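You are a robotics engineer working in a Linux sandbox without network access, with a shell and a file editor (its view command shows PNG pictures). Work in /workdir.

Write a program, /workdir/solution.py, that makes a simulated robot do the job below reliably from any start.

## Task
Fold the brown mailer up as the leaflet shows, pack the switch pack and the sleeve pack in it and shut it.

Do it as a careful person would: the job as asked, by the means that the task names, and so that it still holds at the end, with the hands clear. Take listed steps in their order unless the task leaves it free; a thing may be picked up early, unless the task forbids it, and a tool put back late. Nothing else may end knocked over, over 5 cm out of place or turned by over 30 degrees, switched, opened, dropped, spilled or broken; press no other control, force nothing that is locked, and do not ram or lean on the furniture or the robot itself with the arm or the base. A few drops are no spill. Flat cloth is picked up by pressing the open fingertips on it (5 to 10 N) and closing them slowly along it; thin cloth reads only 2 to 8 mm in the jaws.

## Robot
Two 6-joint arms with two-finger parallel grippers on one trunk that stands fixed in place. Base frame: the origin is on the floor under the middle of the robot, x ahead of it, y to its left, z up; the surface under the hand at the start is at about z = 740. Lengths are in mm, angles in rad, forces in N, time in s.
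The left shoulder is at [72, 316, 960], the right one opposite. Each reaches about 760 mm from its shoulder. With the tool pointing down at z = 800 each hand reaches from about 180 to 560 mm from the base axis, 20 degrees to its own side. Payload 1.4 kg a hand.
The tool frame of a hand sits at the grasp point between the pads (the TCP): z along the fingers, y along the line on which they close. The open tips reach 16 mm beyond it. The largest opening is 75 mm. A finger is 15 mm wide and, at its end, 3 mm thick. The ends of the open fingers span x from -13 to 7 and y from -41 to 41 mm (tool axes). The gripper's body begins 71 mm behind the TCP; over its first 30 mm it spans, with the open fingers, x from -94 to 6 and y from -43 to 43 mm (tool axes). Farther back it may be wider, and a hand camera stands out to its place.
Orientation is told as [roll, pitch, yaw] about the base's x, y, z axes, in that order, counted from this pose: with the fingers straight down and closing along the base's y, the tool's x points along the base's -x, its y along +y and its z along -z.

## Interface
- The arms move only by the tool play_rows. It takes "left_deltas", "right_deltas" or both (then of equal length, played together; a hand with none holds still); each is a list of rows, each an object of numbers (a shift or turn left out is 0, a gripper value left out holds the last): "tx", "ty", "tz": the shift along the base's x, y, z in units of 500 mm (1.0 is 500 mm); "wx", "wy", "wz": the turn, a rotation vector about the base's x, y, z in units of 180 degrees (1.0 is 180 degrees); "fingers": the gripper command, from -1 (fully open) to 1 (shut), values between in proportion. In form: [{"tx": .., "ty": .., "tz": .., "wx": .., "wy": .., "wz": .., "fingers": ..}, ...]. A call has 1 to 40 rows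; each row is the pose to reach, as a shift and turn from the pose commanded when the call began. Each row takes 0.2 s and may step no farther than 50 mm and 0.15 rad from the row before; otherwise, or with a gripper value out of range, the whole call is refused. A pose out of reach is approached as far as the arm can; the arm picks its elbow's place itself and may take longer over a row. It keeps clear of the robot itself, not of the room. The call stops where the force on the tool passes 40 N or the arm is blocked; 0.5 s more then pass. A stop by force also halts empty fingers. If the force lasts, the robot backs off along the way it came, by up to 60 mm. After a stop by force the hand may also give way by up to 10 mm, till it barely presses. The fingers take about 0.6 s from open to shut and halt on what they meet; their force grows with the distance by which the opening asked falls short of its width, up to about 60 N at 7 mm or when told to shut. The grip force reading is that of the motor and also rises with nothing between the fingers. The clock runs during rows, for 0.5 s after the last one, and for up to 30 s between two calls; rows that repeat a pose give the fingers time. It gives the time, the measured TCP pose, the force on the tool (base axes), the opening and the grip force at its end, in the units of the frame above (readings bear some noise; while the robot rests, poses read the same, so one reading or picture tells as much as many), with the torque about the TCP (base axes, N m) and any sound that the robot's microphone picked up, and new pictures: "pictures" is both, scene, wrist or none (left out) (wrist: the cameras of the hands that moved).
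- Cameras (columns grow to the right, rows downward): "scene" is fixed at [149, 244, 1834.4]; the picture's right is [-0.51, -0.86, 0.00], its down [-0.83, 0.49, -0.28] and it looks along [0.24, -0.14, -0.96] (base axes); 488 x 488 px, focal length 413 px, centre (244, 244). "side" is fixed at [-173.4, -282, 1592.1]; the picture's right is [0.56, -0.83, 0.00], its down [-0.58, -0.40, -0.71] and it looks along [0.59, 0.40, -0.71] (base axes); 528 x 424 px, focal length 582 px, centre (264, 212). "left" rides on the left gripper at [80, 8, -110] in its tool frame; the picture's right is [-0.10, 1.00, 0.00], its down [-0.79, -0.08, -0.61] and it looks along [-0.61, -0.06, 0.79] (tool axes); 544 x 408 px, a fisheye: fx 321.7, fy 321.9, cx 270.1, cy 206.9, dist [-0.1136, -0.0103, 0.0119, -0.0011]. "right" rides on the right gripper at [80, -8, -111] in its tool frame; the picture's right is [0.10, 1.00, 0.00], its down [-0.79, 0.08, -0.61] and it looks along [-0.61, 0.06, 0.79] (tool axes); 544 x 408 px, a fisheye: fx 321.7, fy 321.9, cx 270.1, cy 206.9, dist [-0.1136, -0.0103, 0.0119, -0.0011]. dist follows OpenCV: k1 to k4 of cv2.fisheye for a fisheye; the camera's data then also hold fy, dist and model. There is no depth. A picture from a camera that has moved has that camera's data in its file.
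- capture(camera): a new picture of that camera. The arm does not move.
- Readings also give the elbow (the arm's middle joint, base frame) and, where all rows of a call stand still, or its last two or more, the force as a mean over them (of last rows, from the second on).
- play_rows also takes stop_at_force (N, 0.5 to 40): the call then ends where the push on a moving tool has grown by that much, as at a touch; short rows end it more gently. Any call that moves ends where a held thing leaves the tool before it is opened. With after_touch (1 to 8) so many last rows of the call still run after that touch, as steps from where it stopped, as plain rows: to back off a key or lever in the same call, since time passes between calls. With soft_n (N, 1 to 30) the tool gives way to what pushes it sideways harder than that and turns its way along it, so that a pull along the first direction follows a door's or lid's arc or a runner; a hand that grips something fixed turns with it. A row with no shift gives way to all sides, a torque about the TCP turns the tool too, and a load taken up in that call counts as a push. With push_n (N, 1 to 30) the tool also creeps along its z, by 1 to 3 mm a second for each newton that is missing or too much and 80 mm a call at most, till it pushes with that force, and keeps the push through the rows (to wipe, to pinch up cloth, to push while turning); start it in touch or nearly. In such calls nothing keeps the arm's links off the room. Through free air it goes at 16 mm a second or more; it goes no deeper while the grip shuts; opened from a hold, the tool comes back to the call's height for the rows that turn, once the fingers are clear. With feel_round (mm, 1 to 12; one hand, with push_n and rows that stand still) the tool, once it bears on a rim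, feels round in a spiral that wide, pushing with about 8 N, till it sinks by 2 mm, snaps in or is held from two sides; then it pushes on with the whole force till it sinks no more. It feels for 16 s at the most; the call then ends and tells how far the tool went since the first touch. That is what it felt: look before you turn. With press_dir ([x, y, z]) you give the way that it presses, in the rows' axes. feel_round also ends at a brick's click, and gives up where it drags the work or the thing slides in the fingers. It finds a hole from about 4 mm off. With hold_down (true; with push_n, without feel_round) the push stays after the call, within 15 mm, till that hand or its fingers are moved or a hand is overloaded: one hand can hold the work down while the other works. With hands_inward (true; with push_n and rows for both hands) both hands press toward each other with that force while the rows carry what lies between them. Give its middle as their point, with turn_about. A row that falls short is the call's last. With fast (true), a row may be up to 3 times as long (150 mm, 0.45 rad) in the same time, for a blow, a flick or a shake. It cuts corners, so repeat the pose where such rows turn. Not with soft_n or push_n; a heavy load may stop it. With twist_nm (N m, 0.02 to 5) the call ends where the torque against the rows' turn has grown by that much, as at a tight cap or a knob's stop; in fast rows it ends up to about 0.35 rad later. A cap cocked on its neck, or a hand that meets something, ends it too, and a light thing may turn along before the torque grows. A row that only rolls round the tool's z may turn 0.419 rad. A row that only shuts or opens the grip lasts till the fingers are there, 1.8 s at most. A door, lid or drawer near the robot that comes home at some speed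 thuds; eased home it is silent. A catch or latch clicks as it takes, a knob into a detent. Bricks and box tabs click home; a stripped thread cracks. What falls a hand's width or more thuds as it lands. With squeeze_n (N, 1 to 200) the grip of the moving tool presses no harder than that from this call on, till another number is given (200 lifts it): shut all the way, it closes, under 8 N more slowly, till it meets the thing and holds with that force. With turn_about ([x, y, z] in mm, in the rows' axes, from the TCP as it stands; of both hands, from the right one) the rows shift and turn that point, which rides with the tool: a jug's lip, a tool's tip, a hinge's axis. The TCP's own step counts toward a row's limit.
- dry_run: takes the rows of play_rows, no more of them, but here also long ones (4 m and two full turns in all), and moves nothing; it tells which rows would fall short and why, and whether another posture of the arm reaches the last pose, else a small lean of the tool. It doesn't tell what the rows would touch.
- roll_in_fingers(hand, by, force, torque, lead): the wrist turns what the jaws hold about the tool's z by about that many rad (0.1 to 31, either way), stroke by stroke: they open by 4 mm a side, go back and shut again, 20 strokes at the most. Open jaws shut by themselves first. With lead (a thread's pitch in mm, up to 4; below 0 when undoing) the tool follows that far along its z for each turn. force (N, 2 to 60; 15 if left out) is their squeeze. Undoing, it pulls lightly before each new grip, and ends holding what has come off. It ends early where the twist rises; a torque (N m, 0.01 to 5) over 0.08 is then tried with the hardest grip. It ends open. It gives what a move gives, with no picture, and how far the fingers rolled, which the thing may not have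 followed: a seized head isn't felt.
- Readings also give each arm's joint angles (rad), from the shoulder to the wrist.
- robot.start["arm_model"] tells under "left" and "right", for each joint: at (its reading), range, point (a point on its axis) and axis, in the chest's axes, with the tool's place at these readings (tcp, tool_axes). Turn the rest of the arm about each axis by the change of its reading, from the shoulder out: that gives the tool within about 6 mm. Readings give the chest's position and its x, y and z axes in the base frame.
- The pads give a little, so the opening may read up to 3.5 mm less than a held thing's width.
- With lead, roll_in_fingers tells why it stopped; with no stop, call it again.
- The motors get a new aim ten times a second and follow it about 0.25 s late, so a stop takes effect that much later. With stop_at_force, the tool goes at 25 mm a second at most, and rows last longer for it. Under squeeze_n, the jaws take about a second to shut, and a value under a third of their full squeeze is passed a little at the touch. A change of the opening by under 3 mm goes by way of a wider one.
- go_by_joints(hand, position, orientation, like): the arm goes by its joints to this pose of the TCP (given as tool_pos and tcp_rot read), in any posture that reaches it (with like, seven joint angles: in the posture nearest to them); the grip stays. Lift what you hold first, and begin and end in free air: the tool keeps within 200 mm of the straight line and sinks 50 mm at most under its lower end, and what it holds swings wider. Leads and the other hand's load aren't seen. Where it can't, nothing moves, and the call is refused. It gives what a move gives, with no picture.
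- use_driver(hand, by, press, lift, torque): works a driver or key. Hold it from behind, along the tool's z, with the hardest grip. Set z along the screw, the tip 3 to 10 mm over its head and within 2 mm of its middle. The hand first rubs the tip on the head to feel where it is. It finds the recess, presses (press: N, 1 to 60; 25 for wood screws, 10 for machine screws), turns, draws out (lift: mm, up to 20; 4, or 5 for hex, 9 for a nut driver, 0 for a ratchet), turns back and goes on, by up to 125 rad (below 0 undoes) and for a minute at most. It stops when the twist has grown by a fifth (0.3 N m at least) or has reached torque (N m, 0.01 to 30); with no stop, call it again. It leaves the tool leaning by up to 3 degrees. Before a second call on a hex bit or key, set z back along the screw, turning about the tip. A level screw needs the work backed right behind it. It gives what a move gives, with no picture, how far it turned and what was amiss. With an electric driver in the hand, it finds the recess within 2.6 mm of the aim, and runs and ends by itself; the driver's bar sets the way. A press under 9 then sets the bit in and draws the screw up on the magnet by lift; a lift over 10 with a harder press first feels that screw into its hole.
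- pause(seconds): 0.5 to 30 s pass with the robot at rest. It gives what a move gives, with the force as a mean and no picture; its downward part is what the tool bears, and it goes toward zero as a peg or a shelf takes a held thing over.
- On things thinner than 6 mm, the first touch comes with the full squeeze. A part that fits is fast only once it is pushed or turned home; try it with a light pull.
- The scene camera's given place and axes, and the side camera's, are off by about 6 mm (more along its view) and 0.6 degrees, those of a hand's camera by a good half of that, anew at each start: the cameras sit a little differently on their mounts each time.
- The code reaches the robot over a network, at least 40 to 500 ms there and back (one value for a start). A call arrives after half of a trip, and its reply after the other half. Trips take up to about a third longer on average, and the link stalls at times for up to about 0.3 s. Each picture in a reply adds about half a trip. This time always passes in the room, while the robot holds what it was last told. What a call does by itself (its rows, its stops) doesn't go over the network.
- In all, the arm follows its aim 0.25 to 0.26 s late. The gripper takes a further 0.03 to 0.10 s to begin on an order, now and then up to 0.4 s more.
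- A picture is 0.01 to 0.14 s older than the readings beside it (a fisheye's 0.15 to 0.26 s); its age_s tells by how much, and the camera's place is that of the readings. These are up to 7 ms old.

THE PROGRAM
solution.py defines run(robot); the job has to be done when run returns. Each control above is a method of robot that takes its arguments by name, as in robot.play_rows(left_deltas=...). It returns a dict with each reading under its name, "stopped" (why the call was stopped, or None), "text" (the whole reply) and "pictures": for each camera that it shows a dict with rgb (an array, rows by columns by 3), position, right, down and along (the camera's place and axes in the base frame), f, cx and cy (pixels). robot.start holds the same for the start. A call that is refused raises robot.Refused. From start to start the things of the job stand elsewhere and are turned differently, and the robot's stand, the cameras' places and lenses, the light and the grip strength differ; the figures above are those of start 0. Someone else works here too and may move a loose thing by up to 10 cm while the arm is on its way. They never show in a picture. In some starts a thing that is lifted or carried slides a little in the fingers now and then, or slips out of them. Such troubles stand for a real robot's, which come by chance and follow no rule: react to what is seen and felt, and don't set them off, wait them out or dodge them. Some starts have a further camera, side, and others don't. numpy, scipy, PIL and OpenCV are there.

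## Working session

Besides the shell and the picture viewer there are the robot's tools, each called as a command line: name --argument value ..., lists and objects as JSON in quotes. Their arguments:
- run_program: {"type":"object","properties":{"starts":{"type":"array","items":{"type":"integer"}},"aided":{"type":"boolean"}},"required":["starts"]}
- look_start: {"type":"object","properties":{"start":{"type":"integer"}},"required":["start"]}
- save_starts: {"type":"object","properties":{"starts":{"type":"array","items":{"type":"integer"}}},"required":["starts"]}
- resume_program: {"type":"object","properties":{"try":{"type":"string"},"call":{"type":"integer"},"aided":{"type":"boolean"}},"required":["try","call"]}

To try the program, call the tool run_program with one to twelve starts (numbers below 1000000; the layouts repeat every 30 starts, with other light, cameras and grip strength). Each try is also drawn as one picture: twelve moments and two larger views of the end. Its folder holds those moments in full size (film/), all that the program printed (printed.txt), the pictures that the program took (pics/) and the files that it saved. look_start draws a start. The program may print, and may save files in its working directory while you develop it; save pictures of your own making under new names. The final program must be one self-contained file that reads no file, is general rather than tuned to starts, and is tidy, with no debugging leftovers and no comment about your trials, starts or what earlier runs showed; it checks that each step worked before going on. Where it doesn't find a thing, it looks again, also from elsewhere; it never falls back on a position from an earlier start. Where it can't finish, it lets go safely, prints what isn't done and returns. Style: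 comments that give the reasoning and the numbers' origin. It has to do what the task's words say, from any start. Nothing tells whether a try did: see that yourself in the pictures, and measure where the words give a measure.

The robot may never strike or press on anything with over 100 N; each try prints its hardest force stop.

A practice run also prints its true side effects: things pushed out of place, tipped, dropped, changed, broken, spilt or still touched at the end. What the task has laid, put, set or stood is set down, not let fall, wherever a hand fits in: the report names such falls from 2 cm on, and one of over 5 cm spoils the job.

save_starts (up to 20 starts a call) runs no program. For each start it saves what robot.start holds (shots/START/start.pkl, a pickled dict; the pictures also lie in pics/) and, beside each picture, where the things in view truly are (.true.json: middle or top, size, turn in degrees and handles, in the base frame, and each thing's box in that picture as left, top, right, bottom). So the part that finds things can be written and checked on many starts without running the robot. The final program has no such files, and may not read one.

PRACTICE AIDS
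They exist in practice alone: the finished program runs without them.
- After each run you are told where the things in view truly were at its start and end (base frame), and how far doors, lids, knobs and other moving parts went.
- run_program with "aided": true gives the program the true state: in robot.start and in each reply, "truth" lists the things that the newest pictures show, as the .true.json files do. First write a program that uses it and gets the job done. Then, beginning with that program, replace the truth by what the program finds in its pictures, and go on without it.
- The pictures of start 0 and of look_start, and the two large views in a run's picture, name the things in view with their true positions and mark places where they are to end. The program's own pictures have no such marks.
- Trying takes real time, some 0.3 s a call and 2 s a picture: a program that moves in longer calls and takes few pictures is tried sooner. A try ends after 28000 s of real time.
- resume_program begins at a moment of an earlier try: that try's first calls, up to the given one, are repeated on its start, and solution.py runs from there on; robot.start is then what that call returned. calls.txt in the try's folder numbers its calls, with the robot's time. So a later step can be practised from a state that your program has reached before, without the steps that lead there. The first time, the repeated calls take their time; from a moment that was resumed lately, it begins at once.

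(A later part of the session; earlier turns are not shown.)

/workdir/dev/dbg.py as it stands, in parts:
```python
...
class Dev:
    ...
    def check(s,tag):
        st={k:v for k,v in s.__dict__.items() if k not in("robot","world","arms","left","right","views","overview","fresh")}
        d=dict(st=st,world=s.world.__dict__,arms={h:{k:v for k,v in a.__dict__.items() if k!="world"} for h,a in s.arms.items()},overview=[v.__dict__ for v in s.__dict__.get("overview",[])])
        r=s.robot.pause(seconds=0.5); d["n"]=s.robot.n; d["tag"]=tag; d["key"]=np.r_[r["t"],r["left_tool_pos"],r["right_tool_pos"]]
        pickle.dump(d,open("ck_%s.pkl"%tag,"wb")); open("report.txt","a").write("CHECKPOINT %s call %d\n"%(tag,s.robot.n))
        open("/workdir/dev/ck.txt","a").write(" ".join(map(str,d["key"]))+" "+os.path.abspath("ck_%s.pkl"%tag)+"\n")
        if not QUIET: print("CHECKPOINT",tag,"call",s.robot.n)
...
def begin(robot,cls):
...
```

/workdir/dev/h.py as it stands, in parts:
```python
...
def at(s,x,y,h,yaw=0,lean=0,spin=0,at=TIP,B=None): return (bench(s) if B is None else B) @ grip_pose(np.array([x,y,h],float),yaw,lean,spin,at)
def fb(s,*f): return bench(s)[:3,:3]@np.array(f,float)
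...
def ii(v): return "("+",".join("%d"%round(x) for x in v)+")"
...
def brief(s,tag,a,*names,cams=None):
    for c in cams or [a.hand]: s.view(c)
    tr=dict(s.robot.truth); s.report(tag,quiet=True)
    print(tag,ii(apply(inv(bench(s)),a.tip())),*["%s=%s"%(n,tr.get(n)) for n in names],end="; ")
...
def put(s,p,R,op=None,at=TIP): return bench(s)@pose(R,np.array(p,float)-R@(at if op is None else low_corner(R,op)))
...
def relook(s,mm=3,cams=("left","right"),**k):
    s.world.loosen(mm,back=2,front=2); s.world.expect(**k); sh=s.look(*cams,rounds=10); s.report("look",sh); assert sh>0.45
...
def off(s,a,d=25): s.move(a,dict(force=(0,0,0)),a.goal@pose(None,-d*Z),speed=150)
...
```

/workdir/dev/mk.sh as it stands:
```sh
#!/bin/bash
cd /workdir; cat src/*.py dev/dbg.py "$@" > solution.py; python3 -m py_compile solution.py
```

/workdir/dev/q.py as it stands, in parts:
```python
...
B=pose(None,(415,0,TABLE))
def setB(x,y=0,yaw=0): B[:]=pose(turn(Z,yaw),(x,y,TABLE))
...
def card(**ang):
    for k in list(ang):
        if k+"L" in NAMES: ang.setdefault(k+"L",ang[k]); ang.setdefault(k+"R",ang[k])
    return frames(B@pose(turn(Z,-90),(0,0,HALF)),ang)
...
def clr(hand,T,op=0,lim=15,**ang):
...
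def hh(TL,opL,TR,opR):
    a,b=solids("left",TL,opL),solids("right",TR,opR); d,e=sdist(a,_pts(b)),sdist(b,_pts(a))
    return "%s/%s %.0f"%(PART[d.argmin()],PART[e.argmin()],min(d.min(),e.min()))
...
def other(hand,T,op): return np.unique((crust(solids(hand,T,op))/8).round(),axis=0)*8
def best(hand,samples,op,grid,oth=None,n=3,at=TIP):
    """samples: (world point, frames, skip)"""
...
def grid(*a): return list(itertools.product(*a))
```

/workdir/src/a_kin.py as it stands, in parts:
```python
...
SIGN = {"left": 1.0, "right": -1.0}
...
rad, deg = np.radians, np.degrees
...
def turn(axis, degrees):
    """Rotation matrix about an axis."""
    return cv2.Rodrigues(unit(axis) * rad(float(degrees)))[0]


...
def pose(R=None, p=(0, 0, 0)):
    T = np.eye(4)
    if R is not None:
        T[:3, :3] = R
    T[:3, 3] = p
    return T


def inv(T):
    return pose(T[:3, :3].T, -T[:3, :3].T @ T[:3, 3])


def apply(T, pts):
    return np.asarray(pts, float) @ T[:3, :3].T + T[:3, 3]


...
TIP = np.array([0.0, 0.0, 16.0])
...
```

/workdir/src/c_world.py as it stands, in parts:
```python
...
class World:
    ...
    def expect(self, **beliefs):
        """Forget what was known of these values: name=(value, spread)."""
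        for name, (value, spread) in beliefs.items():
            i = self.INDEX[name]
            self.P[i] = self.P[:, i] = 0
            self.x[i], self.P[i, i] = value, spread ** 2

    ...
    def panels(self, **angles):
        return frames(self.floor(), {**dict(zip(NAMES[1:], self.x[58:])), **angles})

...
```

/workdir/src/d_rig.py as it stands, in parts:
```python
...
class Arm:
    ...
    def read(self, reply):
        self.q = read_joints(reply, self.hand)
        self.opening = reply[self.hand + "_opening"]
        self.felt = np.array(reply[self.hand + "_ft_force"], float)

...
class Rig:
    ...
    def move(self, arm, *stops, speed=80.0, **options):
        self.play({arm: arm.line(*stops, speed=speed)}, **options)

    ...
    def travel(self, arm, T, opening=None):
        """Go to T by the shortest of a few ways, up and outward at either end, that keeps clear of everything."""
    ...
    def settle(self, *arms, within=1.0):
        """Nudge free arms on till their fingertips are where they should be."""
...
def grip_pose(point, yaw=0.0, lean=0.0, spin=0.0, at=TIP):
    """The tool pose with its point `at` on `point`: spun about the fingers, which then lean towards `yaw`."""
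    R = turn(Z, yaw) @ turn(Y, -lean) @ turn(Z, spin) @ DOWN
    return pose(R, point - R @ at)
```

resume_program --try "runs/054_start26" --call 163 --aided true

```text
start 26: the program ran to its end; ended at 414 s after 26 calls; force stops 0; side effects: sm box right inner is still touched; picture: runs/055_start26/film.png
truly, at the start (base frame, mm): brown mailer middle [392.0, 27.0, 742.0], turned -76.0 degrees; switch pack middle [404.0, -317.0, 749.0], turned -107.0 degrees; brown mailer inside top [395.0, 28.0, 743.0], turned -76.0 degrees; sleeve pack middle [565.0, 377.0, 748.0], turned 3.0 degrees; brown mailer right front ear middle [336.0, -105.0, 742.0], turned to -0.0 degrees (shut 90.0, open 0.0); brown mailer right outer wall middle [421.0, -93.0, 742.0], turned to -0.0 degrees (shut 90.0, open 0.0); brown mailer right wall top middle [429.0, -126.0, 742.0], turned to -0.0 degrees (shut 90.0, open 0.0); brown mailer right inner wall middle [437.0, -158.0, 742.0], turned to -0.0 degrees (shut 90.0, open 0.0); brown mailer front wall middle [307.0, 7.0, 742.0], turned to -0.0 degrees (shut 90.0, open 0.0); brown mailer right back ear middle [502.0, -64.0, 742.0], turned to -0.0 degrees (shut 90.0, open 0.0); brown mailer back wall middle [476.0, 48.0, 742.0], turned to -0.0 degrees (shut 90.0, open 0.0); brown mailer left front ear middle [281.0, 119.0, 742.0], turned to -0.0 degrees (shut 90.0, open 0.0); brown mailer left inner wall middle [346.0, 213.0, 742.0], turned to -0.0 degrees (shut 90.0, open 0.0); brown mailer left outer wall middle [362.0, 148.0, 742.0], turned to -0.0 degrees (shut 90.0, open 0.0); brown mailer right lid wing middle [584.0, -33.0, 742.0], turned to -0.0 degrees (shut 90.0, open 0.0); brown mailer left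 wall top middle [354.0, 181.0, 742.0], turned to -0.0 degrees (shut 90.0, open 0.0)
truly, at the end (base frame, mm): brown mailer middle [403.0, 9.0, 742.0], turned -89.0 degrees; switch pack middle [404.0, -317.0, 749.0], turned -107.0 degrees; brown mailer inside top [407.0, 9.0, 743.0], turned -89.0 degrees; sleeve pack middle [565.0, 377.0, 748.0], turned 3.0 degrees; brown mailer right wall top middle [406.0, -148.0, 741.0], turned to -0.7 degrees (shut 90.0, open 0.0); brown mailer right inner wall middle [407.0, -182.0, 741.0], turned to 0.8 degrees (shut 90.0, open 0.0); brown mailer right outer wall middle [406.0, -115.0, 741.0], turned to -0.0 degrees (shut 90.0, open 0.0); brown mailer left front ear middle [344.0, 123.0, 771.0], turned to 4.7 degrees (shut 90.0, open 0.0); brown mailer right front ear middle [346.0, -107.0, 771.0], turned to -4.4 degrees (shut 90.0, open 0.0); brown mailer right back ear middle [471.0, -104.0, 769.0], turned to -7.9 degrees (shut 90.0, open 0.0); brown mailer left outer wall middle [400.0, 133.0, 742.0], turned to 0.0 degrees (shut 90.0, open 0.0); brown mailer left wall top middle [399.0, 167.0, 742.0], turned to 0.5 degrees (shut 90.0, open 0.0); brown mailer left inner wall middle [398.0, 200.0, 742.0], turned to 0.1 degrees (shut 90.0, open 0.0); brown mailer front wall middle [345.0, 8.0, 772.0], turned to 87.6 degrees (shut 90.0, open 0.0); brown mailer right lid wing middle [485.0, -93.0, 856.0], turned to 0.8 degrees (shut 90.0, open 0.0); brown mailer left back ear middle [460.0, 126.0, 771.0], turned to 5.1 degrees (shut 90.0, open 0.0)
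truly, parts that move: brown mailer right front ear turns from 90 (shut) to 0 (open) degrees: -0 at the start, -4.5 to -0 on the way, -4.4 at the end; brown mailer right outer wall turns from 90 (shut) to 0 (open) degrees: -0 at the start, -0.4 to 0.3 on the way, -0 at the end; brown mailer right wall top turns from 90 (shut) to 0 (open) degrees: -0 at the start, -0.7 to -0 on the way, -0.7 at the end; brown mailer right inner wall turns from 90 (shut) to 0 (open) degrees: -0 at the start, -0 to 1 on the way, 0.8 at the end; brown mailer front wall turns from 90 (shut) to 0 (open) degrees: -0 at the start, -0 to 100.1 on the way, 87.6 at the end; brown mailer right back ear turns from 90 (shut) to 0 (open) degrees: -0 at the start, -7.9 to -0 on the way, -7.9 at the end; brown mailer back wall turns from 90 (shut) to 0 (open) degrees: -0 at the start, -0 to 78.5 on the way, 78.5 at the end; brown mailer left front ear turns from 90 (shut) to 0 (open) degrees: -0 at the start, -6.9 to 18.5 on the way, 4.7 at the end
resumed /workdir/runs/054_start26/ck_e0.pkl mismatch 0.9
e0_-7 (-75,130,22) fearL=3.1 front=88.0 outerL=0.0; 
e0_5 (-69,131,23) fearL=7.9 front=89.8 outerL=0.0; 
e0_15 (-63,131,23) fearL=10.9 front=93.6 outerL=0.0; 
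e0_25 (-59,131,22) fearL=13.3 front=96.1 outerL=0.0; 
e0_40 (-54,129,22) fearL=17.5 front=100.1 outerL=-1.1; 
e1_-7 (-73,130,23) fearL=5.2 front=87.6 outerL=0.0; 
e1_5 (-68,130,23) fearL=9.5 front=89.5 outerL=0.0; 
e1_15 (-63,130,22) fearL=11.9 front=93.3 outerL=0.0; 
e1_25 (-59,130,22) fearL=14.9 front=94.9 outerL=0.0; 
e1_40 (-54,128,22) fearL=18.5 front=98.9 outerL=-0.8;
```

```bash
cd /workdir
cat >> dev/h.py <<'E'
def roll_pose(s,a,y,h,tilt,op,x=-5,lean=28):
    g=SIGN[a.hand]
    return dict(to=put(s,(x,g*y,h),turn(X,-g*tilt)@ori(0,lean,0),at=TIP-g*op/2*Y),open=op)
def roll(s,a,dbg=True):
    g=SIGN[a.hand]; t=a.hand[0].upper(); w=s.world
    P=lambda *k,**kw:{**roll_pose(s,a,*k),**kw}
    A=lambda th,tilt,op,r=100:P(93.2+r*np.cos(rad(th))+4*np.sin(rad(th)),1.5+r*np.sin(rad(th)),tilt,op)
    def b(tag):
        if dbg: brief(s,tag+t,a,"outer"+t,"top"+t,"inner"+t,"front","back","M",cams=["side","left","right"]); print("op",a.opening,"f",ii(a.felt),"click" in s.heard)
    s.heard=""
    s.travel(a,P(240,22,50,0)["to"],0); s.move(a,P(228,8,50,0),P(202,8,50,0),speed=60); b("under")
    s.move(a,A(15,50,0,105),A(30,45,0),A(45,38,0),speed=80); b("r45")
    s.move(a,*[A(th,np.interp(th,(45,95),(38,0)),np.interp(th,(45,95),(0,75))) for th in np.linspace(50,95,10)],speed=80); b("r95")
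    s.move(a,P(66,96,0,75),P(52,80,0,75),P(49,64,0,75),speed=60); b("over")
    s.move(a,P(51,45,0,69),P(56,35,0,58),P(62,27,0,48),speed=50); b("down")
    s.move(a,P(70,22,0,36),P(76,20,0,26),P(80,20,0,18),dict(rows=2),speed=50); b("near")
    s.move(a,P(86,20,0,7),dict(rows=3),speed=50); b("pinch")
    s.move(a,P(75,20,0,30),dict(rows=3),speed=50); b("let")
E
cat > dev/e10.py <<'E'
QUIET=True
def run(robot):
    s,tag=begin(robot,Setup)
    roll(s,s.right)
E
bash dev/mk.sh dev/h.py dev/e10.py; cd dev; cat > /tmp/a.py <<'E'
from q import *
setB(409,2,-1)
def ori(yaw,lean,spin): return grip_pose(np.zeros(3),yaw,lean,spin)[:3,:3]
H=P(5,30,3,-15,28,0); g=-1
for y,h,tilt,op,ang in ((228,8,50,0,(0,21,5)),(165,72,38,0,(40,25,5)),(88,101,0,75,(86,25,8)),(49,64,0,75,(90,55,40)),(62,27,0,48,(85,75,70)),(86,20,0,7,(90,90,90))):
    R=turn(X,-g*tilt)@ori(0,28,0); T=B@pose(R,np.array([-5,g*y,h])-R@(TIP-g*op/2*Y))
    print(clr("right",T,op,12,front=85,back=85,fear=90,bear=90,outerR=ang[0],topR=ang[1],innerR=ang[2]),"|",hh(H,50,T,op))
E
python3 - < /tmp/a.py
```

```text
room 0.65 | w1/f- 152
room 0.61 innerR:f+0=6 | w1/f- 106
room 1.01 innerR:f+0=3 | w1/f+ 9
room 1.06 tuck:f+3=9 innerR:f+0=-2 | w1/w1 -23
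room 1.02 lid:f+3=7 tuck:f+3=9 outerR:f-0=10 topR:f-0=10 innerR:f+0=-3 | w1/w1 -32
room 1.0 floor:f+0=11 lid:f+3=8 tuck:w11=11 fearR:f-1=1 bearR:f+0=5 wingR:f+3=8 outerR:f-1=-2 topR:f-1=-2 innerR:f+0=-1 | w1/w1 -29
```

```bash
cd /workdir/dev; cat > /tmp/a.py <<'E'
from q import *
setB(409,2,-1)
def ori(yaw,lean,spin): return grip_pose(np.zeros(3),yaw,lean,spin)[:3,:3]
g=-1
for Ho in ((0,20,3,-75,35,0),(0,25,3,-60,35,0),(0,15,3,-90,38,0)):
  H=P(*Ho); print(Ho,clr("left",H,44,14,front=88,back=88,fear=90,bear=90))
  for y,h,tilt,op,ang in ((49,64,0,75,(90,55,40)),(62,27,0,48,(85,75,70)),(86,20,0,7,(90,90,90))):
    R=turn(X,-g*tilt)@ori(0,31,0); T=B@pose(R,np.array([-7,g*y,h])-R@(TIP-g*op/2*Y))
    print("  ",clr("right",T,op,14,front=88,back=88,fear=90,bear=90,outerR=ang[0],topR=ang[1],innerR=ang[2]) if Ho[1]==20 else "","|",hh(H,44,T,op))
E
python3 - < /tmp/a.py
```

```text
(0, 20, 3, -75, 35, 0) room 1.11 floor:f-0=-2 front:f-2=2 lid:w11=2 tuck:w11=-18 bearL:f+2=7 wingL:w11=7
   room 1.0 tuck:f+3=8 innerR:f+0=-2 | f-/f+ 3
   room 0.96 lid:f+3=10 tuck:f+3=8 outerR:f-0=10 topR:f-0=10 innerR:f+0=-3 | f-/w1 8
   room 0.94 floor:f-0=10 lid:f+3=8 tuck:w11=11 fearR:f-0=1 bearR:f-0=6 wingR:f-3=9 outerR:f-0=-2 topR:f-1=-2 innerR:f+0=-1 | f-/w1 8
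(0, 25, 3, -60, 35, 0) room 1.02 floor:f+0=-3 front:f-3=-3 lid:f+3=2 tuck:w11=-7 bearL:f+2=4
    | f-/f+ 5
    | f-/w1 8
    | f-/w1 7
(0, 15, 3, -90, 38, 0) room 0.97 floor:f-0=-2 front:f-2=9 back:f+2=9 lid:w11=-12 tuck:w11=-30 wingL:w11=-6
    | f-/f+ 7
    | f-/f+ 12
    | f-/w2 11
```

```bash
cd /workdir/dev; cat > /tmp/a.py <<'E'
from q import *
setB(409,2,-1)
def ori(yaw,lean,spin): return grip_pose(np.zeros(3),yaw,lean,spin)[:3,:3]
g=-1; O=[]
for y,h,tilt,op in ((49,64,8,75),(62,27,8,48),(86,20,0,7)):
    R=turn(X,-g*tilt)@ori(0,31,0); O.append(other("right",B@pose(R,np.array([-7,g*y,h])-R@(TIP-g*op/2*Y)),op))
O=np.concatenate(O)
F=card(front=86,back=84,fear=90,bear=90)
for op,spins in ((36,[0]),(0,[-90,-60,-30,0,30,60,90])):
  for p in ((0,30,3),(0,45,3),(15,45,3),(15,60,3)):
    print(op,p,best("left",[(apply(B,p),F,("floor",))],op,grid(range(-90,1,15),(15,25,35,42),spins),O,2))
E
time python3 - < /tmp/a.py
```

```text
36 (0, 30, 3) [(-3, (-60, 42, 0), 'front:f-4@0'), (-3, (-75, 42, 0), 'bearL:f+3@0')]
36 (0, 45, 3) [(-4, (-60, 42, 0), 'bearL:f+2@0'), (-4, (-60, 35, 0), 'bearL:f+2@0')]
36 (15, 45, 3) [(-6, (-45, 42, 0), 'bearL:f+2@0'), (-6, (-45, 35, 0), 'bearL:f+2@0')]
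36 (15, 60, 3) [(-5, (-60, 35, 0), 'bearL:f+1@0'), (-6, (-45, 42, 0), 'bearL:f+1@0')]
0 (0, 30, 3) [(2, (-75, 42, 0), 'front:body0@0'), (0, (-30, 25, 60), 'tuck:arm3@0')]
0 (0, 45, 3) [(2, (-60, 35, 0), 'fearL:f+2@0'), (1, (-30, 25, 60), 'bearL:f+1@0')]
0 (15, 45, 3) [(2, (-45, 35, 0), 'lid:body0@0'), (0, (-30, 35, 30), 'fearL:body0@0')]
0 (15, 60, 3) [(-2, (-75, 25, -60), 'bearL:f-1@0'), (-3, (0, 25, 30), 'arm@0')]
real	0m3.894s
user	0m3.814s
sys	0m0.059s
```

```bash
cd /workdir/dev; cat > /tmp/a.py <<'E'
from q import *
setB(405,2,-1)
def ori(yaw,lean,spin): return grip_pose(np.zeros(3),yaw,lean,spin)[:3,:3]
g=-1
for Ho in ((-56.5,45,32,-90,30,0),(-56.5,40,32,-90,42,0),(-56.5,35,36,-90,50,0)):
  H=P(*Ho); print(Ho,clr("left",H,4,20,front=90,back=88,fear=90,bear=90))
  for y,h,tilt,op,ang in ((49,64,0,75,(90,55,40)),(62,27,0,48,(85,75,70)),(86,20,0,7,(90,90,90))):
    R=turn(X,-g*tilt)@ori(0,31,0); T=B@pose(R,np.array([-7,g*y,h])-R@(TIP-g*op/2*Y))
    print("  ",hh(H,4,T,op),end="")
  print()
E
python3 - < /tmp/a.py
```

```text
(-56.5, 45, 32, -90, 30, 0) room 0.98 floor:f+0=19 front:f+1=0 tuck:w11=6 fearL:f+2=17
   w1/w1 7   w1/w1 6   w1/w1 9
(-56.5, 40, 32, -90, 42, 0) room 0.86 floor:f+0=17 front:f+0=0 tuck:w11=18 fearL:f+1=10
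   f+/w1 22   f+/w1 17   f+/w1 15
(-56.5, 35, 36, -90, 50, 0) room 0.78 floor:f+0=20 front:f+0=0 fearL:f+2=9 innerL:cam3=18
   f+/f+ 20   f+/w1 21   f+/w1 20
```

```bash
cd /workdir; cat >> dev/h.py <<'E'
def front_pose(s,a,t,out=0):
    g=SIGN[a.hand]; w=s.world
    return w.panels(front=t)["front"]@inv(w.panels(front=90)["front"])@at(s,-56.5,g*38,30,-g*90,42,0)@pose(None,-out*Z)
def front_hold(s,a,t,F=8):
    t0=s.world["front"]; s.travel(a,front_pose(s,a,t0,60),30); s.move(a,front_pose(s,a,t0),speed=50)
    s.move(a,dict(open=0,rows=3),dict(rows=2),dict(to=front_pose(s,a,t),force=(0,0,-F),rows=4)); assert a.opening>1; s.world.expect(front=(t,3))
E
sed -i 's/def roll_pose(s,a,y,h,tilt,op,x=-5,lean=28)/def roll_pose(s,a,y,h,tilt,op,x=-7,lean=31)/' dev/h.py
cat > dev/e10.py <<'E'
QUIET=True
def run(robot):
    s,tag=begin(robot,Setup); L,R=s.left,s.right; w=s.world
    w.expect(front=(78,1),fearL=(4,2))
    off(s,L,80); front_hold(s,L,89); brief(s,"held",L,"front","M"); s.check("held")
    roll(s,R)
E
bash dev/mk.sh dev/h.py dev/e10.py
```

```text
(no output)
```

resume_program --try "runs/054_start26" --call 201 --aided true

```text
start 26: the program ran to its end; ended at 560 s after 39 calls; force stops 0; side effects: sm box front is still touched; sm box right side is still touched; sm box right inner is still touched; picture: runs/056_start26/film.png
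truly, at the start (base frame, mm): brown mailer middle [392.0, 27.0, 742.0], turned -76.0 degrees; switch pack middle [404.0, -317.0, 749.0], turned -107.0 degrees; brown mailer inside top [395.0, 28.0, 743.0], turned -76.0 degrees; sleeve pack middle [565.0, 377.0, 748.0], turned 3.0 degrees; brown mailer right front ear middle [336.0, -105.0, 742.0], turned to -0.0 degrees (shut 90.0, open 0.0); brown mailer right outer wall middle [421.0, -93.0, 742.0], turned to -0.0 degrees (shut 90.0, open 0.0); brown mailer right wall top middle [429.0, -126.0, 742.0], turned to -0.0 degrees (shut 90.0, open 0.0); brown mailer right inner wall middle [437.0, -158.0, 742.0], turned to -0.0 degrees (shut 90.0, open 0.0); brown mailer front wall middle [307.0, 7.0, 742.0], turned to -0.0 degrees (shut 90.0, open 0.0); brown mailer right back ear middle [502.0, -64.0, 742.0], turned to -0.0 degrees (shut 90.0, open 0.0); brown mailer back wall middle [476.0, 48.0, 742.0], turned to -0.0 degrees (shut 90.0, open 0.0); brown mailer left front ear middle [281.0, 119.0, 742.0], turned to -0.0 degrees (shut 90.0, open 0.0); brown mailer left inner wall middle [346.0, 213.0, 742.0], turned to -0.0 degrees (shut 90.0, open 0.0); brown mailer left outer wall middle [362.0, 148.0, 742.0], turned to -0.0 degrees (shut 90.0, open 0.0); brown mailer right lid wing middle [584.0, -33.0, 742.0], turned to -0.0 degrees (shut 90.0, open 0.0); brown mailer left wall top middle [354.0, 181.0, 742.0], turned to -0.0 degrees (shut 90.0, open 0.0)
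truly, at the end (base frame, mm): brown mailer middle [408.0, 8.0, 741.0], turned -90.0 degrees; switch pack middle [404.0, -317.0, 749.0], turned -107.0 degrees; brown mailer inside top [412.0, 8.0, 743.0], turned -90.0 degrees; sleeve pack middle [565.0, 377.0, 748.0], turned 3.0 degrees; brown mailer right inner wall middle [408.0, -65.0, 784.0], turned to 109.3 degrees (shut 90.0, open 0.0); brown mailer right wall top middle [408.0, -84.0, 805.0], turned to 35.1 degrees (shut 90.0, open 0.0); brown mailer right outer wall middle [408.0, -86.0, 772.0], turned to 89.2 degrees (shut 90.0, open 0.0); brown mailer right front ear middle [377.0, -81.0, 771.0], turned to 92.1 degrees (shut 90.0, open 0.0); brown mailer right back ear middle [449.0, -82.0, 776.0], turned to 89.2 degrees (shut 90.0, open 0.0); brown mailer front wall middle [351.0, 8.0, 772.0], turned to 90.1 degrees (shut 90.0, open 0.0); brown mailer left front ear middle [352.0, 122.0, 771.0], turned to 4.3 degrees (shut 90.0, open 0.0); brown mailer left outer wall middle [407.0, 132.0, 742.0], turned to 0.1 degrees (shut 90.0, open 0.0); brown mailer left back ear middle [448.0, 102.0, 776.0], turned to 81.4 degrees (shut 90.0, open 0.0); brown mailer back wall middle [472.0, 8.0, 771.0], turned to 74.3 degrees (shut 90.0, open 0.0); brown mailer right lid wing middle [497.0, -96.0, 854.0], turned to -0.1 degrees (shut 90.0, open 0.0); brown mailer left wall top middle [406.0, 166.0, 742.0], turned to 1.0 degrees (shut 90.0, open 0.0)
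truly, parts that move: brown mailer right front ear turns from 90 (shut) to 0 (open) degrees: -0 at the start, -4.4 to 153.9 on the way, 92.1 at the end; brown mailer right outer wall turns from 90 (shut) to 0 (open) degrees: -0 at the start, -0.1 to 90.5 on the way, 89.2 at the end; brown mailer right wall top turns from 90 (shut) to 0 (open) degrees: -0 at the start, -0.7 to 61.7 on the way, 35.1 at the end; brown mailer right inner wall turns from 90 (shut) to 0 (open) degrees: -0 at the start, -0 to 115.9 on the way, 109.3 at the end; brown mailer front wall turns from 90 (shut) to 0 (open) degrees: -0 at the start, -0 to 123.8 on the way, 90.1 at the end; brown mailer right back ear turns from 90 (shut) to 0 (open) degrees: -0 at the start, -7.9 to 148.8 on the way, 89.2 at the end; brown mailer back wall turns from 90 (shut) to 0 (open) degrees: -0 at the start, -0 to 78.5 on the way, 74.3 at the end; brown mailer left front ear turns from 90 (shut) to 0 (open) degrees: -0 at the start, -6.9 to 4.5 on the way, 4.3 at the end
resumed /workdir/runs/054_start26/ck_pried.pkl mismatch 0.4
held (-59,40,27) front=90.0 M=(407, 8, 741, -90, 0); underR (-9,-202,8) outerR=0.2 topR=22.1 innerR=6.1 front=90.0 back=71.8 M=(407, 8, 742, -90, 0); op 0.0 f (2,-2,2) False
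r45R (-9,-170,69) outerR=24.2 topR=35.8 innerR=11.4 front=90.1 back=71.8 M=(407, 8, 742, -90, 0); op 0.0 f (-1,-2,-3) False
r95R (-8,-129,100) outerR=72.8 topR=40.6 innerR=13.0 front=90.0 back=71.8 M=(407, 8, 741, -90, 0); op 74.5 f (-2,-2,0) False
overR (-5,-92,68) outerR=90.5 topR=61.6 innerR=32.4 front=90.0 back=72.3 M=(407, 8, 741, -90, 0); op 74.7 f (2,0,4) False
downR (4,-73,39) outerR=87.9 topR=45.8 innerR=83.8 front=90.1 back=72.2 M=(407, 8, 741, -90, 0); op 47.8 f (0,1,4) False
nearR (5,-83,38) outerR=89.7 topR=35.7 innerR=114.0 front=90.0 back=72.9 M=(408, 8, 741, -90, 0); op 25.3 f (-3,-3,13) False
pinchR (5,-84,38) outerR=89.8 topR=36.6 innerR=115.6 front=90.0 back=73.7 M=(408, 8, 741, -90, 0); op 24.0 f (-2,0,12) False
letR (5,-80,36) outerR=89.2 topR=35.1 innerR=109.3 front=90.1 back=74.3 M=(408, 8, 741, -90, 0); op 32.2 f (-1,0,8) False
```

```bash
cd /workdir/dev; python3 v.py 056 3 0.75 r95R:s overR:s pinchR:s r95R:r overR:r downR:r nearR:r pinchR:r pinchR:l; grep -c . ../runs/056*/calls.txt; grep CHECK ../runs/056*/report.txt
```

```text
240
CHECKPOINT held call 207
```

View /workdir/dev/a.png

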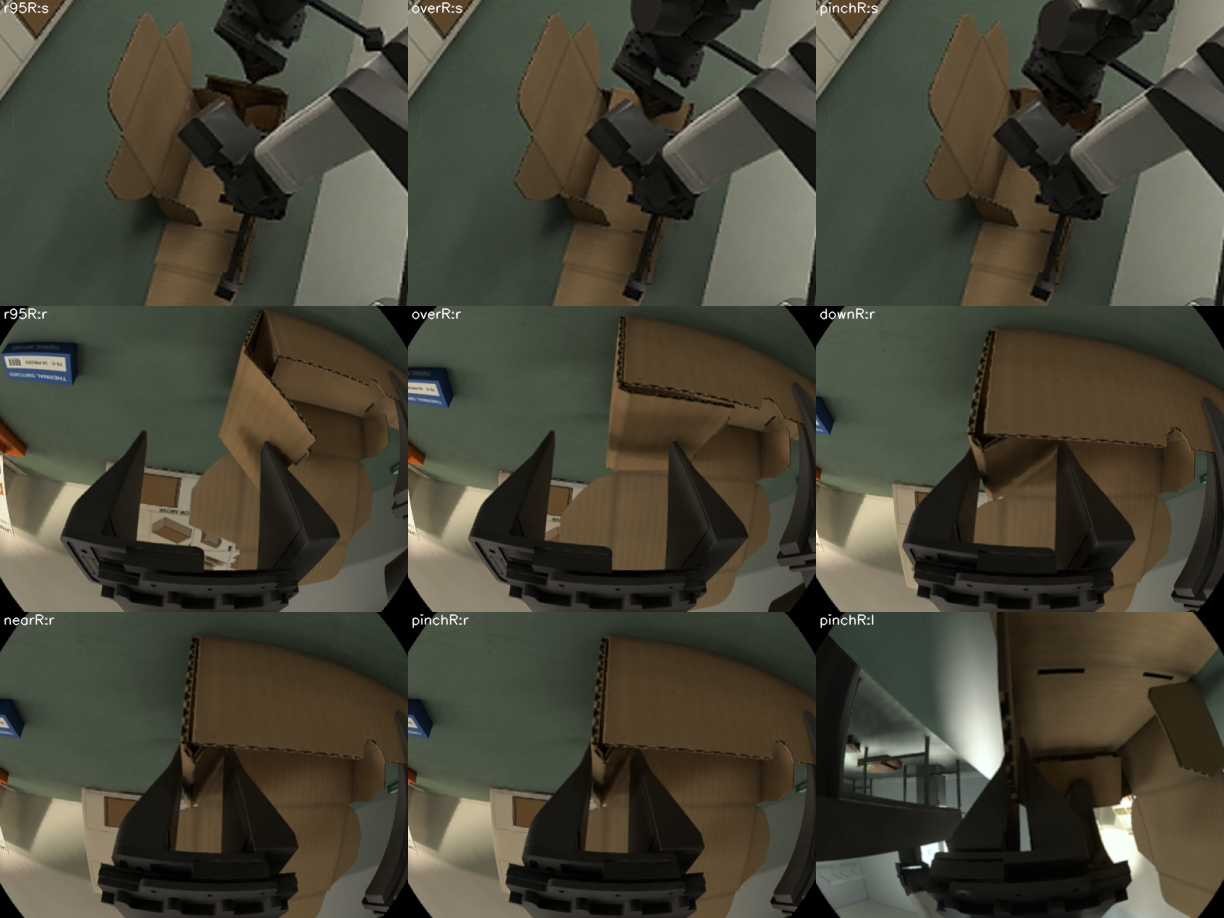

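```bash
cd /workdir
cat >> dev/h.py <<'E'
def ear_pose(s,a,t,e,out=0):
    g=SIGN[a.hand]; w=s.world; n="bear"+a.hand[0].upper()
    return w.panels(back=t,**{n:e})[n]@inv(w.panels(back=90,**{n:90})[n])@at(s,33,g*90,28,0,42,0)@pose(None,-out*Z)
def ear_hold(s,a,t=90,F=6):
    w=s.world; n="bear"+a.hand[0].upper(); t0,e=w["back"],w[n]; s.travel(a,ear_pose(s,a,t0,e,55),30); s.move(a,ear_pose(s,a,t0,e),speed=50)
    s.move(a,dict(open=0,rows=3),dict(rows=2),*[ear_pose(s,a,k,e) for k in np.linspace(t0,t,4)],dict(force=(0,0,-F),rows=2)); assert a.opening>1; w.expect(back=(t,3))
E
cat > dev/e10.py <<'E'
QUIET=True
def run(robot):
    s,tag=begin(robot,Setup); L,R=s.left,s.right; w=s.world
    s.move(L,dict(force=(0,0,0)),dict(open=30,rows=3),front_pose(s,L,89,60),speed=60); w.expect(bearL=(81,2))
    ear_hold(s,L); brief(s,"held",L,"front","back","M",cams=["side","left","right"]); s.check("held2")
    roll(s,R)
E
bash dev/mk.sh dev/h.py dev/e10.py; cd dev; cat > /tmp/a.py <<'E'
from q import *
setB(405,2,-1)
for t in (72,90):
  T=card(back=t,bearL=81)["bearL"]@inv(card(back=90,bearL=90)["bearL"])@P(33,90,28,0,42,0); print(clr("left",T,4,20,front=88,back=t,fear=90,bear=81))
E
python3 - < /tmp/a.py
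```

```text
room 1.21 back:f+0=18 lid:f-3=3 tuck:f-3=5 bearL:f+0=0 wingL:f+3=2
room 0.83 floor:f+0=14 back:f+0=18 lid:f-3=3 tuck:f-3=5 fearL:f-0=8 bearL:f+0=0 wingL:f+3=2 outerL:f+0=14
```

resume_program --try "runs/056_start26" --call 207 --aided true

```text
start 26: the program ran to its end; ended at 577 s after 41 calls; force stops 0; side effects: sm box left back ear is still touched; sm box right inner is still touched; picture: runs/057_start26/film.png
truly, at the start (base frame, mm): brown mailer middle [392.0, 27.0, 742.0], turned -76.0 degrees; switch pack middle [404.0, -317.0, 749.0], turned -107.0 degrees; brown mailer inside top [395.0, 28.0, 743.0], turned -76.0 degrees; sleeve pack middle [565.0, 377.0, 748.0], turned 3.0 degrees; brown mailer right front ear middle [336.0, -105.0, 742.0], turned to -0.0 degrees (shut 90.0, open 0.0); brown mailer right outer wall middle [421.0, -93.0, 742.0], turned to -0.0 degrees (shut 90.0, open 0.0); brown mailer right wall top middle [429.0, -126.0, 742.0], turned to -0.0 degrees (shut 90.0, open 0.0); brown mailer right inner wall middle [437.0, -158.0, 742.0], turned to -0.0 degrees (shut 90.0, open 0.0); brown mailer front wall middle [307.0, 7.0, 742.0], turned to -0.0 degrees (shut 90.0, open 0.0); brown mailer right back ear middle [502.0, -64.0, 742.0], turned to -0.0 degrees (shut 90.0, open 0.0); brown mailer back wall middle [476.0, 48.0, 742.0], turned to -0.0 degrees (shut 90.0, open 0.0); brown mailer left front ear middle [281.0, 119.0, 742.0], turned to -0.0 degrees (shut 90.0, open 0.0); brown mailer left inner wall middle [346.0, 213.0, 742.0], turned to -0.0 degrees (shut 90.0, open 0.0); brown mailer left outer wall middle [362.0, 148.0, 742.0], turned to -0.0 degrees (shut 90.0, open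 0.0); brown mailer right lid wing middle [584.0, -33.0, 742.0], turned to -0.0 degrees (shut 90.0, open 0.0); brown mailer left wall top middle [354.0, 181.0, 742.0], turned to -0.0 degrees (shut 90.0, open 0.0)
truly, at the end (base frame, mm): brown mailer middle [428.0, 16.0, 741.0], turned -81.0 degrees; switch pack middle [404.0, -317.0, 749.0], turned -107.0 degrees; brown mailer inside top [432.0, 16.0, 743.0], turned -81.0 degrees; sleeve pack middle [565.0, 377.0, 748.0], turned 3.0 degrees; brown mailer right front ear middle [408.0, -79.0, 773.0], turned to 89.3 degrees (shut 90.0, open 0.0); brown mailer left back ear middle [445.0, 117.0, 771.0], turned to 73.8 degrees (shut 90.0, open 0.0); brown mailer right inner wall middle [440.0, -62.0, 776.0], turned to 90.8 degrees (shut 90.0, open 0.0); brown mailer right outer wall middle [443.0, -77.0, 772.0], turned to 88.6 degrees (shut 90.0, open 0.0); brown mailer left outer wall middle [409.0, 138.0, 742.0], turned to 0.4 degrees (shut 90.0, open 0.0); brown mailer right wall top middle [443.0, -74.0, 804.0], turned to 71.4 degrees (shut 90.0, open 0.0); brown mailer left wall top middle [403.0, 172.0, 742.0], turned to 1.0 degrees (shut 90.0, open 0.0); brown mailer left front ear middle [353.0, 120.0, 771.0], turned to 4.3 degrees (shut 90.0, open 0.0); brown mailer front wall middle [369.0, 6.0, 772.0], turned to 83.3 degrees (shut 90.0, open 0.0); brown mailer left lid wing middle [475.0, 128.0, 858.0], turned to -16.2 degrees (shut 90.0, open 0.0); brown mailer left inner wall middle [398.0, 205.0, 743.0], turned to 1.0 degrees (shut 90.0, open 0.0); brown mailer back wall middle [484.0, 25.0, 772.0], turned to 90.2 degrees (shut 90.0, open 0.0)
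truly, parts that move: brown mailer right front ear turns from 90 (shut) to 0 (open) degrees: -0 at the start, -0 to 92.9 on the way, 89.3 at the end; brown mailer right outer wall turns from 90 (shut) to 0 (open) degrees: -0 at the start, -0 to 90.5 on the way, 88.6 at the end; brown mailer right wall top turns from 90 (shut) to 0 (open) degrees: -0 at the start, -0 to 99.3 on the way, 71.4 at the end; brown mailer right inner wall turns from 90 (shut) to 0 (open) degrees: -0 at the start, -0 to 110.3 on the way, 90.8 at the end; brown mailer front wall turns from 90 (shut) to 0 (open) degrees: -0 at the start, -0 to 90 on the way, 83.3 at the end; brown mailer right back ear turns from 90 (shut) to 0 (open) degrees: -0 at the start, -0 to 94.5 on the way, 89.4 at the end; brown mailer back wall turns from 90 (shut) to 0 (open) degrees: -0 at the start, -0 to 92.4 on the way, 90.2 at the end; brown mailer left front ear turns from 90 (shut) to 0 (open) degrees: -0 at the start, -0 to 4.4 on the way, 4.3 at the end
resumed /workdir/runs/056_start26/ck_held.pkl mismatch 0.7
held (32,99,26) front=None back=89.5 M=(423, 6, 742, -82, 0); underR (-10,-201,7) outerR=0.2 topR=21.4 innerR=5.6 front=87.7 back=89.6 M=(423, 6, 742, -82, 0); op 0.2 f (1,-1,-1) False
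r45R (-9,-172,67) outerR=24.9 topR=36.2 innerR=10.7 front=87.7 back=92.4 M=(423, 6, 745, -82, 3); op 0.2 f (-1,-2,-3) False
r95R (-9,-130,99) outerR=81.2 topR=37.0 innerR=11.3 front=None back=89.8 M=(427, 5, 742, -79, 0); op 74.5 f (-3,-3,0) False
overR (-3,-89,67) outerR=90.4 topR=75.6 innerR=16.7 front=87.6 back=89.8 M=(427, 5, 741, -79, 0); op 74.5 f (1,-1,2) False
downR (0,-82,34) outerR=90.4 topR=99.0 innerR=32.3 front=87.6 back=89.9 M=(428, 6, 741, -79, 0); op 48.6 f (-1,0,5) False
nearR (1,-87,30) outerR=90.5 topR=85.3 innerR=78.3 front=85.7 back=90.0 M=(428, 12, 741, -80, 0); op 21.4 f (-3,-3,8) False
pinchR (0,-87,30) outerR=90.1 topR=69.7 innerR=110.3 front=83.3 back=90.3 M=(428, 17, 742, -81, 0); op 11.0 f (-1,0,8) False
letR (-1,-86,27) outerR=88.6 topR=71.4 innerR=90.8 front=83.3 back=90.2 M=(428, 16, 741, -81, 0); op 29.9 f (-1,0,2) False
```

```bash
cd /workdir/dev; python3 v.py 057 3 0.75 held:s held:l held:r nearR:r pinchR:r letR:r; grep CHECK ../runs/057*/report.txt
```

```text
CHECKPOINT held2 call 215
```

View /workdir/dev/a.png

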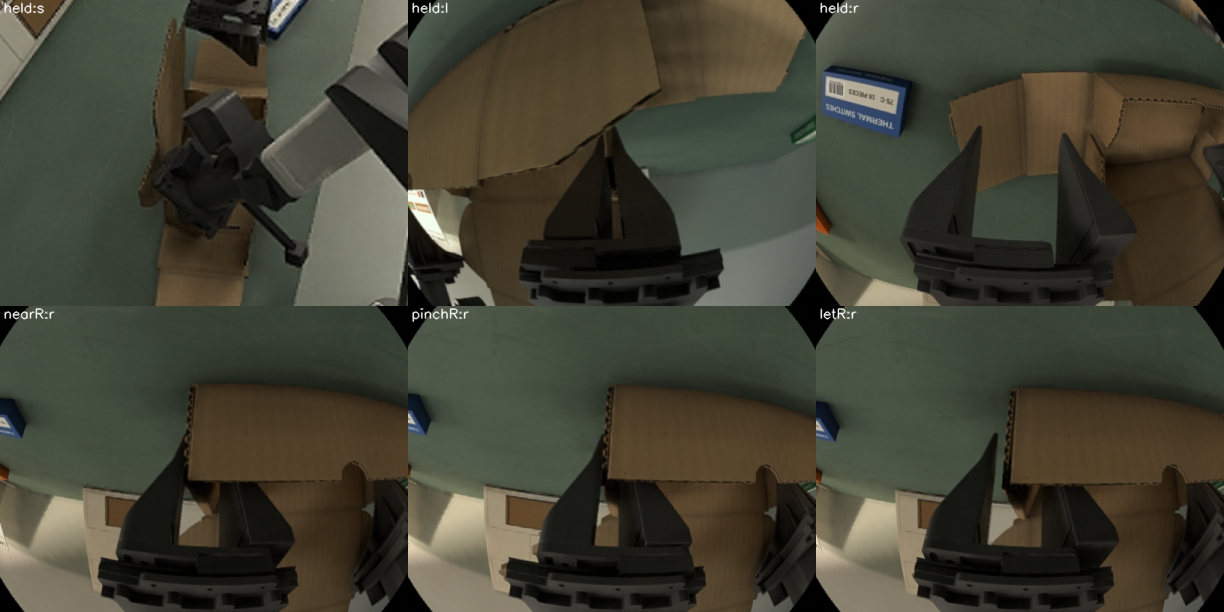

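```bash
cd /workdir; python3 - <<'E'
s=open('/workdir/dev/h.py').read()
i=s.index("def roll(s"); j=s.index("def front_pose(")
s=s[:i]+'''def roll(s,a,dbg=True):
    g=SIGN[a.hand]; t=a.hand[0].upper(); w=s.world
    P=lambda *k,**kw:{**roll_pose(s,a,*k),**kw}
    A=lambda th,tilt,op,r=100:P(93.2+r*np.cos(rad(th))+4*np.sin(rad(th)),1.5+r*np.sin(rad(th)),tilt,op)
    def b(tag):
        if dbg: brief(s,tag+t,a,"outer"+t,"top"+t,"inner"+t,"front","back","M",cams=["side",a.hand]); print("op",a.opening,"f",ii(a.felt),"click" in s.heard)
    s.heard=""
    s.travel(a,P(240,22,50,0)["to"],0); s.move(a,P(228,8,50,0),P(202,8,50,0),speed=60)
    s.move(a,A(15,50,0,105),A(30,45,0),A(45,38,0),*[A(th,np.interp(th,(45,95),(38,0)),np.interp(th,(45,95),(0,75))) for th in np.linspace(50,95,10)],speed=80)
    s.move(a,P(66,96,0,75),P(52,80,0,75),P(49,64,0,75),speed=60)
    s.move(a,P(51,45,0,69),P(56,35,0,58),P(62,30,0,48),speed=50); b("down"); s.check("down"+t)
def latch(s,a):
    g=SIGN[a.hand]; t=a.hand[0].upper(); w=s.world
    P=lambda *k,**kw:{**roll_pose(s,a,*k),**kw}
    def b(tag): brief(s,tag+t,a,"outer"+t,"top"+t,"inner"+t,"front","back","M",cams=["side",a.hand]); print("op",a.opening,"f",ii(a.felt),"click" in s.heard)
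    s.move(a,P(70,30,0,34),P(76,30,0,24),dict(rows=2),speed=50,squeeze_n=6); b("near")
    s.move(a,P(83,30,0,14),dict(rows=2),speed=50); b("near2")
    s.move(a,P(89,30,0,0),dict(rows=5),speed=50); b("pinch")
    s.move(a,P(89,18,0,0,force=(0,0,-12)),dict(rows=3,force=(0,0,-12)),speed=30); b("push")
    s.move(a,dict(rows=5,force=(0,0,-12),open=0),squeeze_n=200); b("hard")
    s.move(a,P(75,20,0,30),dict(rows=3),speed=50); b("let")
'''+s[j:]
open('/workdir/dev/h.py','w').write(s)
E
cat > dev/e10.py <<'E'
QUIET=True
def run(robot):
    s,tag=begin(robot,Setup); L,R=s.left,s.right; w=s.world
    if tag=="held2":
        w.expect(x=(423.5,2),y=(0,2),yaw=(-82,1),front=(88,1),bearL=(74,3)); relook(s,1); roll(s,R)
    latch(s,R)
E
bash dev/mk.sh dev/h.py dev/e10.py
```

```text
(no output)
```

resume_program --try "runs/057_start26" --call 215 --aided true

```text
start 26: the program ran to its end; ended at 581 s after 28 calls; force stops 0; side effects: sm box left back ear is still touched; sm box right inner is still touched; picture: runs/058_start26/film.png
truly, at the start (base frame, mm): brown mailer middle [392.0, 27.0, 742.0], turned -76.0 degrees; switch pack middle [404.0, -317.0, 749.0], turned -107.0 degrees; brown mailer inside top [395.0, 28.0, 743.0], turned -76.0 degrees; sleeve pack middle [565.0, 377.0, 748.0], turned 3.0 degrees; brown mailer right front ear middle [336.0, -105.0, 742.0], turned to -0.0 degrees (shut 90.0, open 0.0); brown mailer right outer wall middle [421.0, -93.0, 742.0], turned to -0.0 degrees (shut 90.0, open 0.0); brown mailer right wall top middle [429.0, -126.0, 742.0], turned to -0.0 degrees (shut 90.0, open 0.0); brown mailer right inner wall middle [437.0, -158.0, 742.0], turned to -0.0 degrees (shut 90.0, open 0.0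); brown mailer front wall middle [307.0, 7.0, 742.0], turned to -0.0 degrees (shut 90.0, open 0.0); brown mailer right back ear middle [502.0, -64.0, 742.0], turned to -0.0 degrees (shut 90.0, open 0.0); brown mailer back wall middle [476.0, 48.0, 742.0], turned to -0.0 degrees (shut 90.0, open 0.0); brown mailer left front ear middle [281.0, 119.0, 742.0], turned to -0.0 degrees (shut 90.0, open 0.0); brown mailer left inner wall middle [346.0, 213.0, 742.0], turned to -0.0 degrees (shut 90.0, open 0.0); brown mailer left outer wall middle [362.0, 148.0, 742.0], turned to -0.0 degrees (shut 90.0, open 0.0); brown mailer right lid wing middle [584.0, -33.0, 742.0], turned to -0.0 degrees (shut 90.0, open 0.0); brown mailer left wall top middle [354.0, 181.0, 742.0], turned to -0.0 degrees (shut 90.0, open 0.0)
truly, at the end (base frame, mm): brown mailer middle [425.0, 6.0, 742.0], turned -80.0 degrees; switch pack middle [404.0, -317.0, 749.0], turned -107.0 degrees; brown mailer inside top [429.0, 7.0, 743.0], turned -80.0 degrees; sleeve pack middle [565.0, 377.0, 748.0], turned 3.0 degrees; brown mailer left back ear middle [441.0, 108.0, 771.0], turned to 71.3 degrees (shut 90.0, open 0.0); brown mailer right front ear middle [408.0, -89.0, 772.0], turned to 89.4 degrees (shut 90.0, open 0.0); brown mailer right inner wall middle [438.0, -70.0, 775.0], turned to 71.4 degrees (shut 90.0, open 0.0); brown mailer right outer wall middle [441.0, -87.0, 772.0], turned to 88.8 degrees (shut 90.0, open 0.0); brown mailer right wall top middle [441.0, -84.0, 803.0], turned to 89.0 degrees (shut 90.0, open 0.0); brown mailer left outer wall middle [404.0, 128.0, 742.0], turned to 0.4 degrees (shut 90.0, open 0.0); brown mailer right back ear middle [472.0, -78.0, 771.0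], turned to 89.4 degrees (shut 90.0, open 0.0); brown mailer left wall top middle [398.0, 161.0, 742.0], turned to 1.0 degrees (shut 90.0, open 0.0); brown mailer left front ear middle [351.0, 110.0, 771.0], turned to 4.3 degrees (shut 90.0, open 0.0); brown mailer front wall middle [368.0, -4.0, 772.0], turned to 87.6 degrees (shut 90.0, open 0.0); brown mailer left lid wing middle [471.0, 119.0, 858.0], turned to -16.2 degrees (shut 90.0, open 0.0); brown mailer left inner wall middle [393.0, 194.0, 743.0], turned to 1.0 degrees (shut 90.0, open 0.0)
truly, parts that move: brown mailer right front ear turns from 90 (shut) to 0 (open) degrees: -0 at the start, -0 to 92 on the way, 89.4 at the end; brown mailer right outer wall turns from 90 (shut) to 0 (open) degrees: -0 at the start, -0 to 90.4 on the way, 88.8 at the end; brown mailer right wall top turns from 90 (shut) to 0 (open) degrees: -0 at the start, -0 to 98.5 on the way, 89 at the end; brown mailer right inner wall turns from 90 (shut) to 0 (open) degrees: -0 at the start, -0 to 79.7 on the way, 71.4 at the end; brown mailer front wall turns from 90 (shut) to 0 (open) degrees: -0 at the start, -0 to 90 on the way, 87.6 at the end; brown mailer right back ear turns from 90 (shut) to 0 (open) degrees: -0 at the start, -0 to 90 on the way, 89.4 at the end; brown mailer back wall turns from 90 (shut) to 0 (open) degrees: -0 at the start, -0 to 89.6 on the way, 89.6 at the end; brown mailer left front ear turns from 90 (shut) to 0 (open) degrees: -0 at the start, -0 to 4.4 on the way, 4.3 at the end
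resumed /workdir/runs/057_start26/ck_held2.pkl mismatch 0.3
downR (3,-76,39) outerR=88.3 topR=98.4 innerR=28.3 front=87.6 back=None M=(424, 6, 741, -81, 0); op 48.8 f (-2,1,3) False
nearR (2,-83,37) outerR=88.8 topR=98.1 innerR=52.1 front=87.6 back=None M=(424, 6, 741, -81, 0); op 31.1 f (3,1,2) False
near2R (2,-87,37) outerR=89.1 topR=96.6 innerR=64.6 front=None back=None M=(424, 7, 741, -81, 0); op 18.9 f (2,2,1) False
pinchR (2,-86,36) outerR=89.1 topR=96.6 innerR=64.6 front=None back=None M=(424, 7, 741, -81, 0); op 18.9 f (0,0,0) False
pushR (3,-83,32) outerR=89.1 topR=96.6 innerR=64.7 front=87.6 back=None M=(424, 7, 741, -81, 0); op 20.7 f (-2,-1,18) False
hardR (4,-83,31) outerR=90.4 topR=84.6 innerR=79.7 front=87.6 back=None M=(424, 7, 741, -81, 0); op 17.9 f (-2,-3,20) False
letR (-9,-85,17) outerR=88.8 topR=89.0 innerR=71.4 front=87.6 back=None M=(425, 6, 742, -80, 0); op 29.9 f (2,2,-3) False
```

```bash
cd /workdir; grep CHECK runs/058*/report.txt; python3 - <<'E'
s=open('/workdir/dev/h.py').read()
i=s.index("    s.move(a,P(70,30,0,34)"); j=s.index("def front_pose(")
s=s[:i]+'''    F=lambda y,z:fb(s,0,g*y,z)
    s.move(a,P(64,20,0,40,force=F(1,-2)),P(65,11,0,36,force=F(1,-2)),dict(rows=2,force=F(1,-2)),speed=40); b("near")
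    s.settle(a,within=3); b("near2")
    s.move(a,P(74,11,0,22),P(80,11,0,15),P(89,11,0,0),dict(rows=4),speed=40); b("pinch")
    s.move(a,dict(rows=5,open=0),squeeze_n=8); b("soft8")
    s.move(a,dict(rows=5,open=0),squeeze_n=4); b("soft4")
    s.move(a,dict(rows=4,force=F(0,-10))); b("push")
    s.move(a,P(75,11,0,30),dict(rows=3),speed=50,squeeze_n=200); b("let")
'''+s[j:]
open('/workdir/dev/h.py','w').write(s)
E
bash dev/mk.sh dev/h.py dev/e10.py
```

```text
CHECKPOINT downR call 225
```

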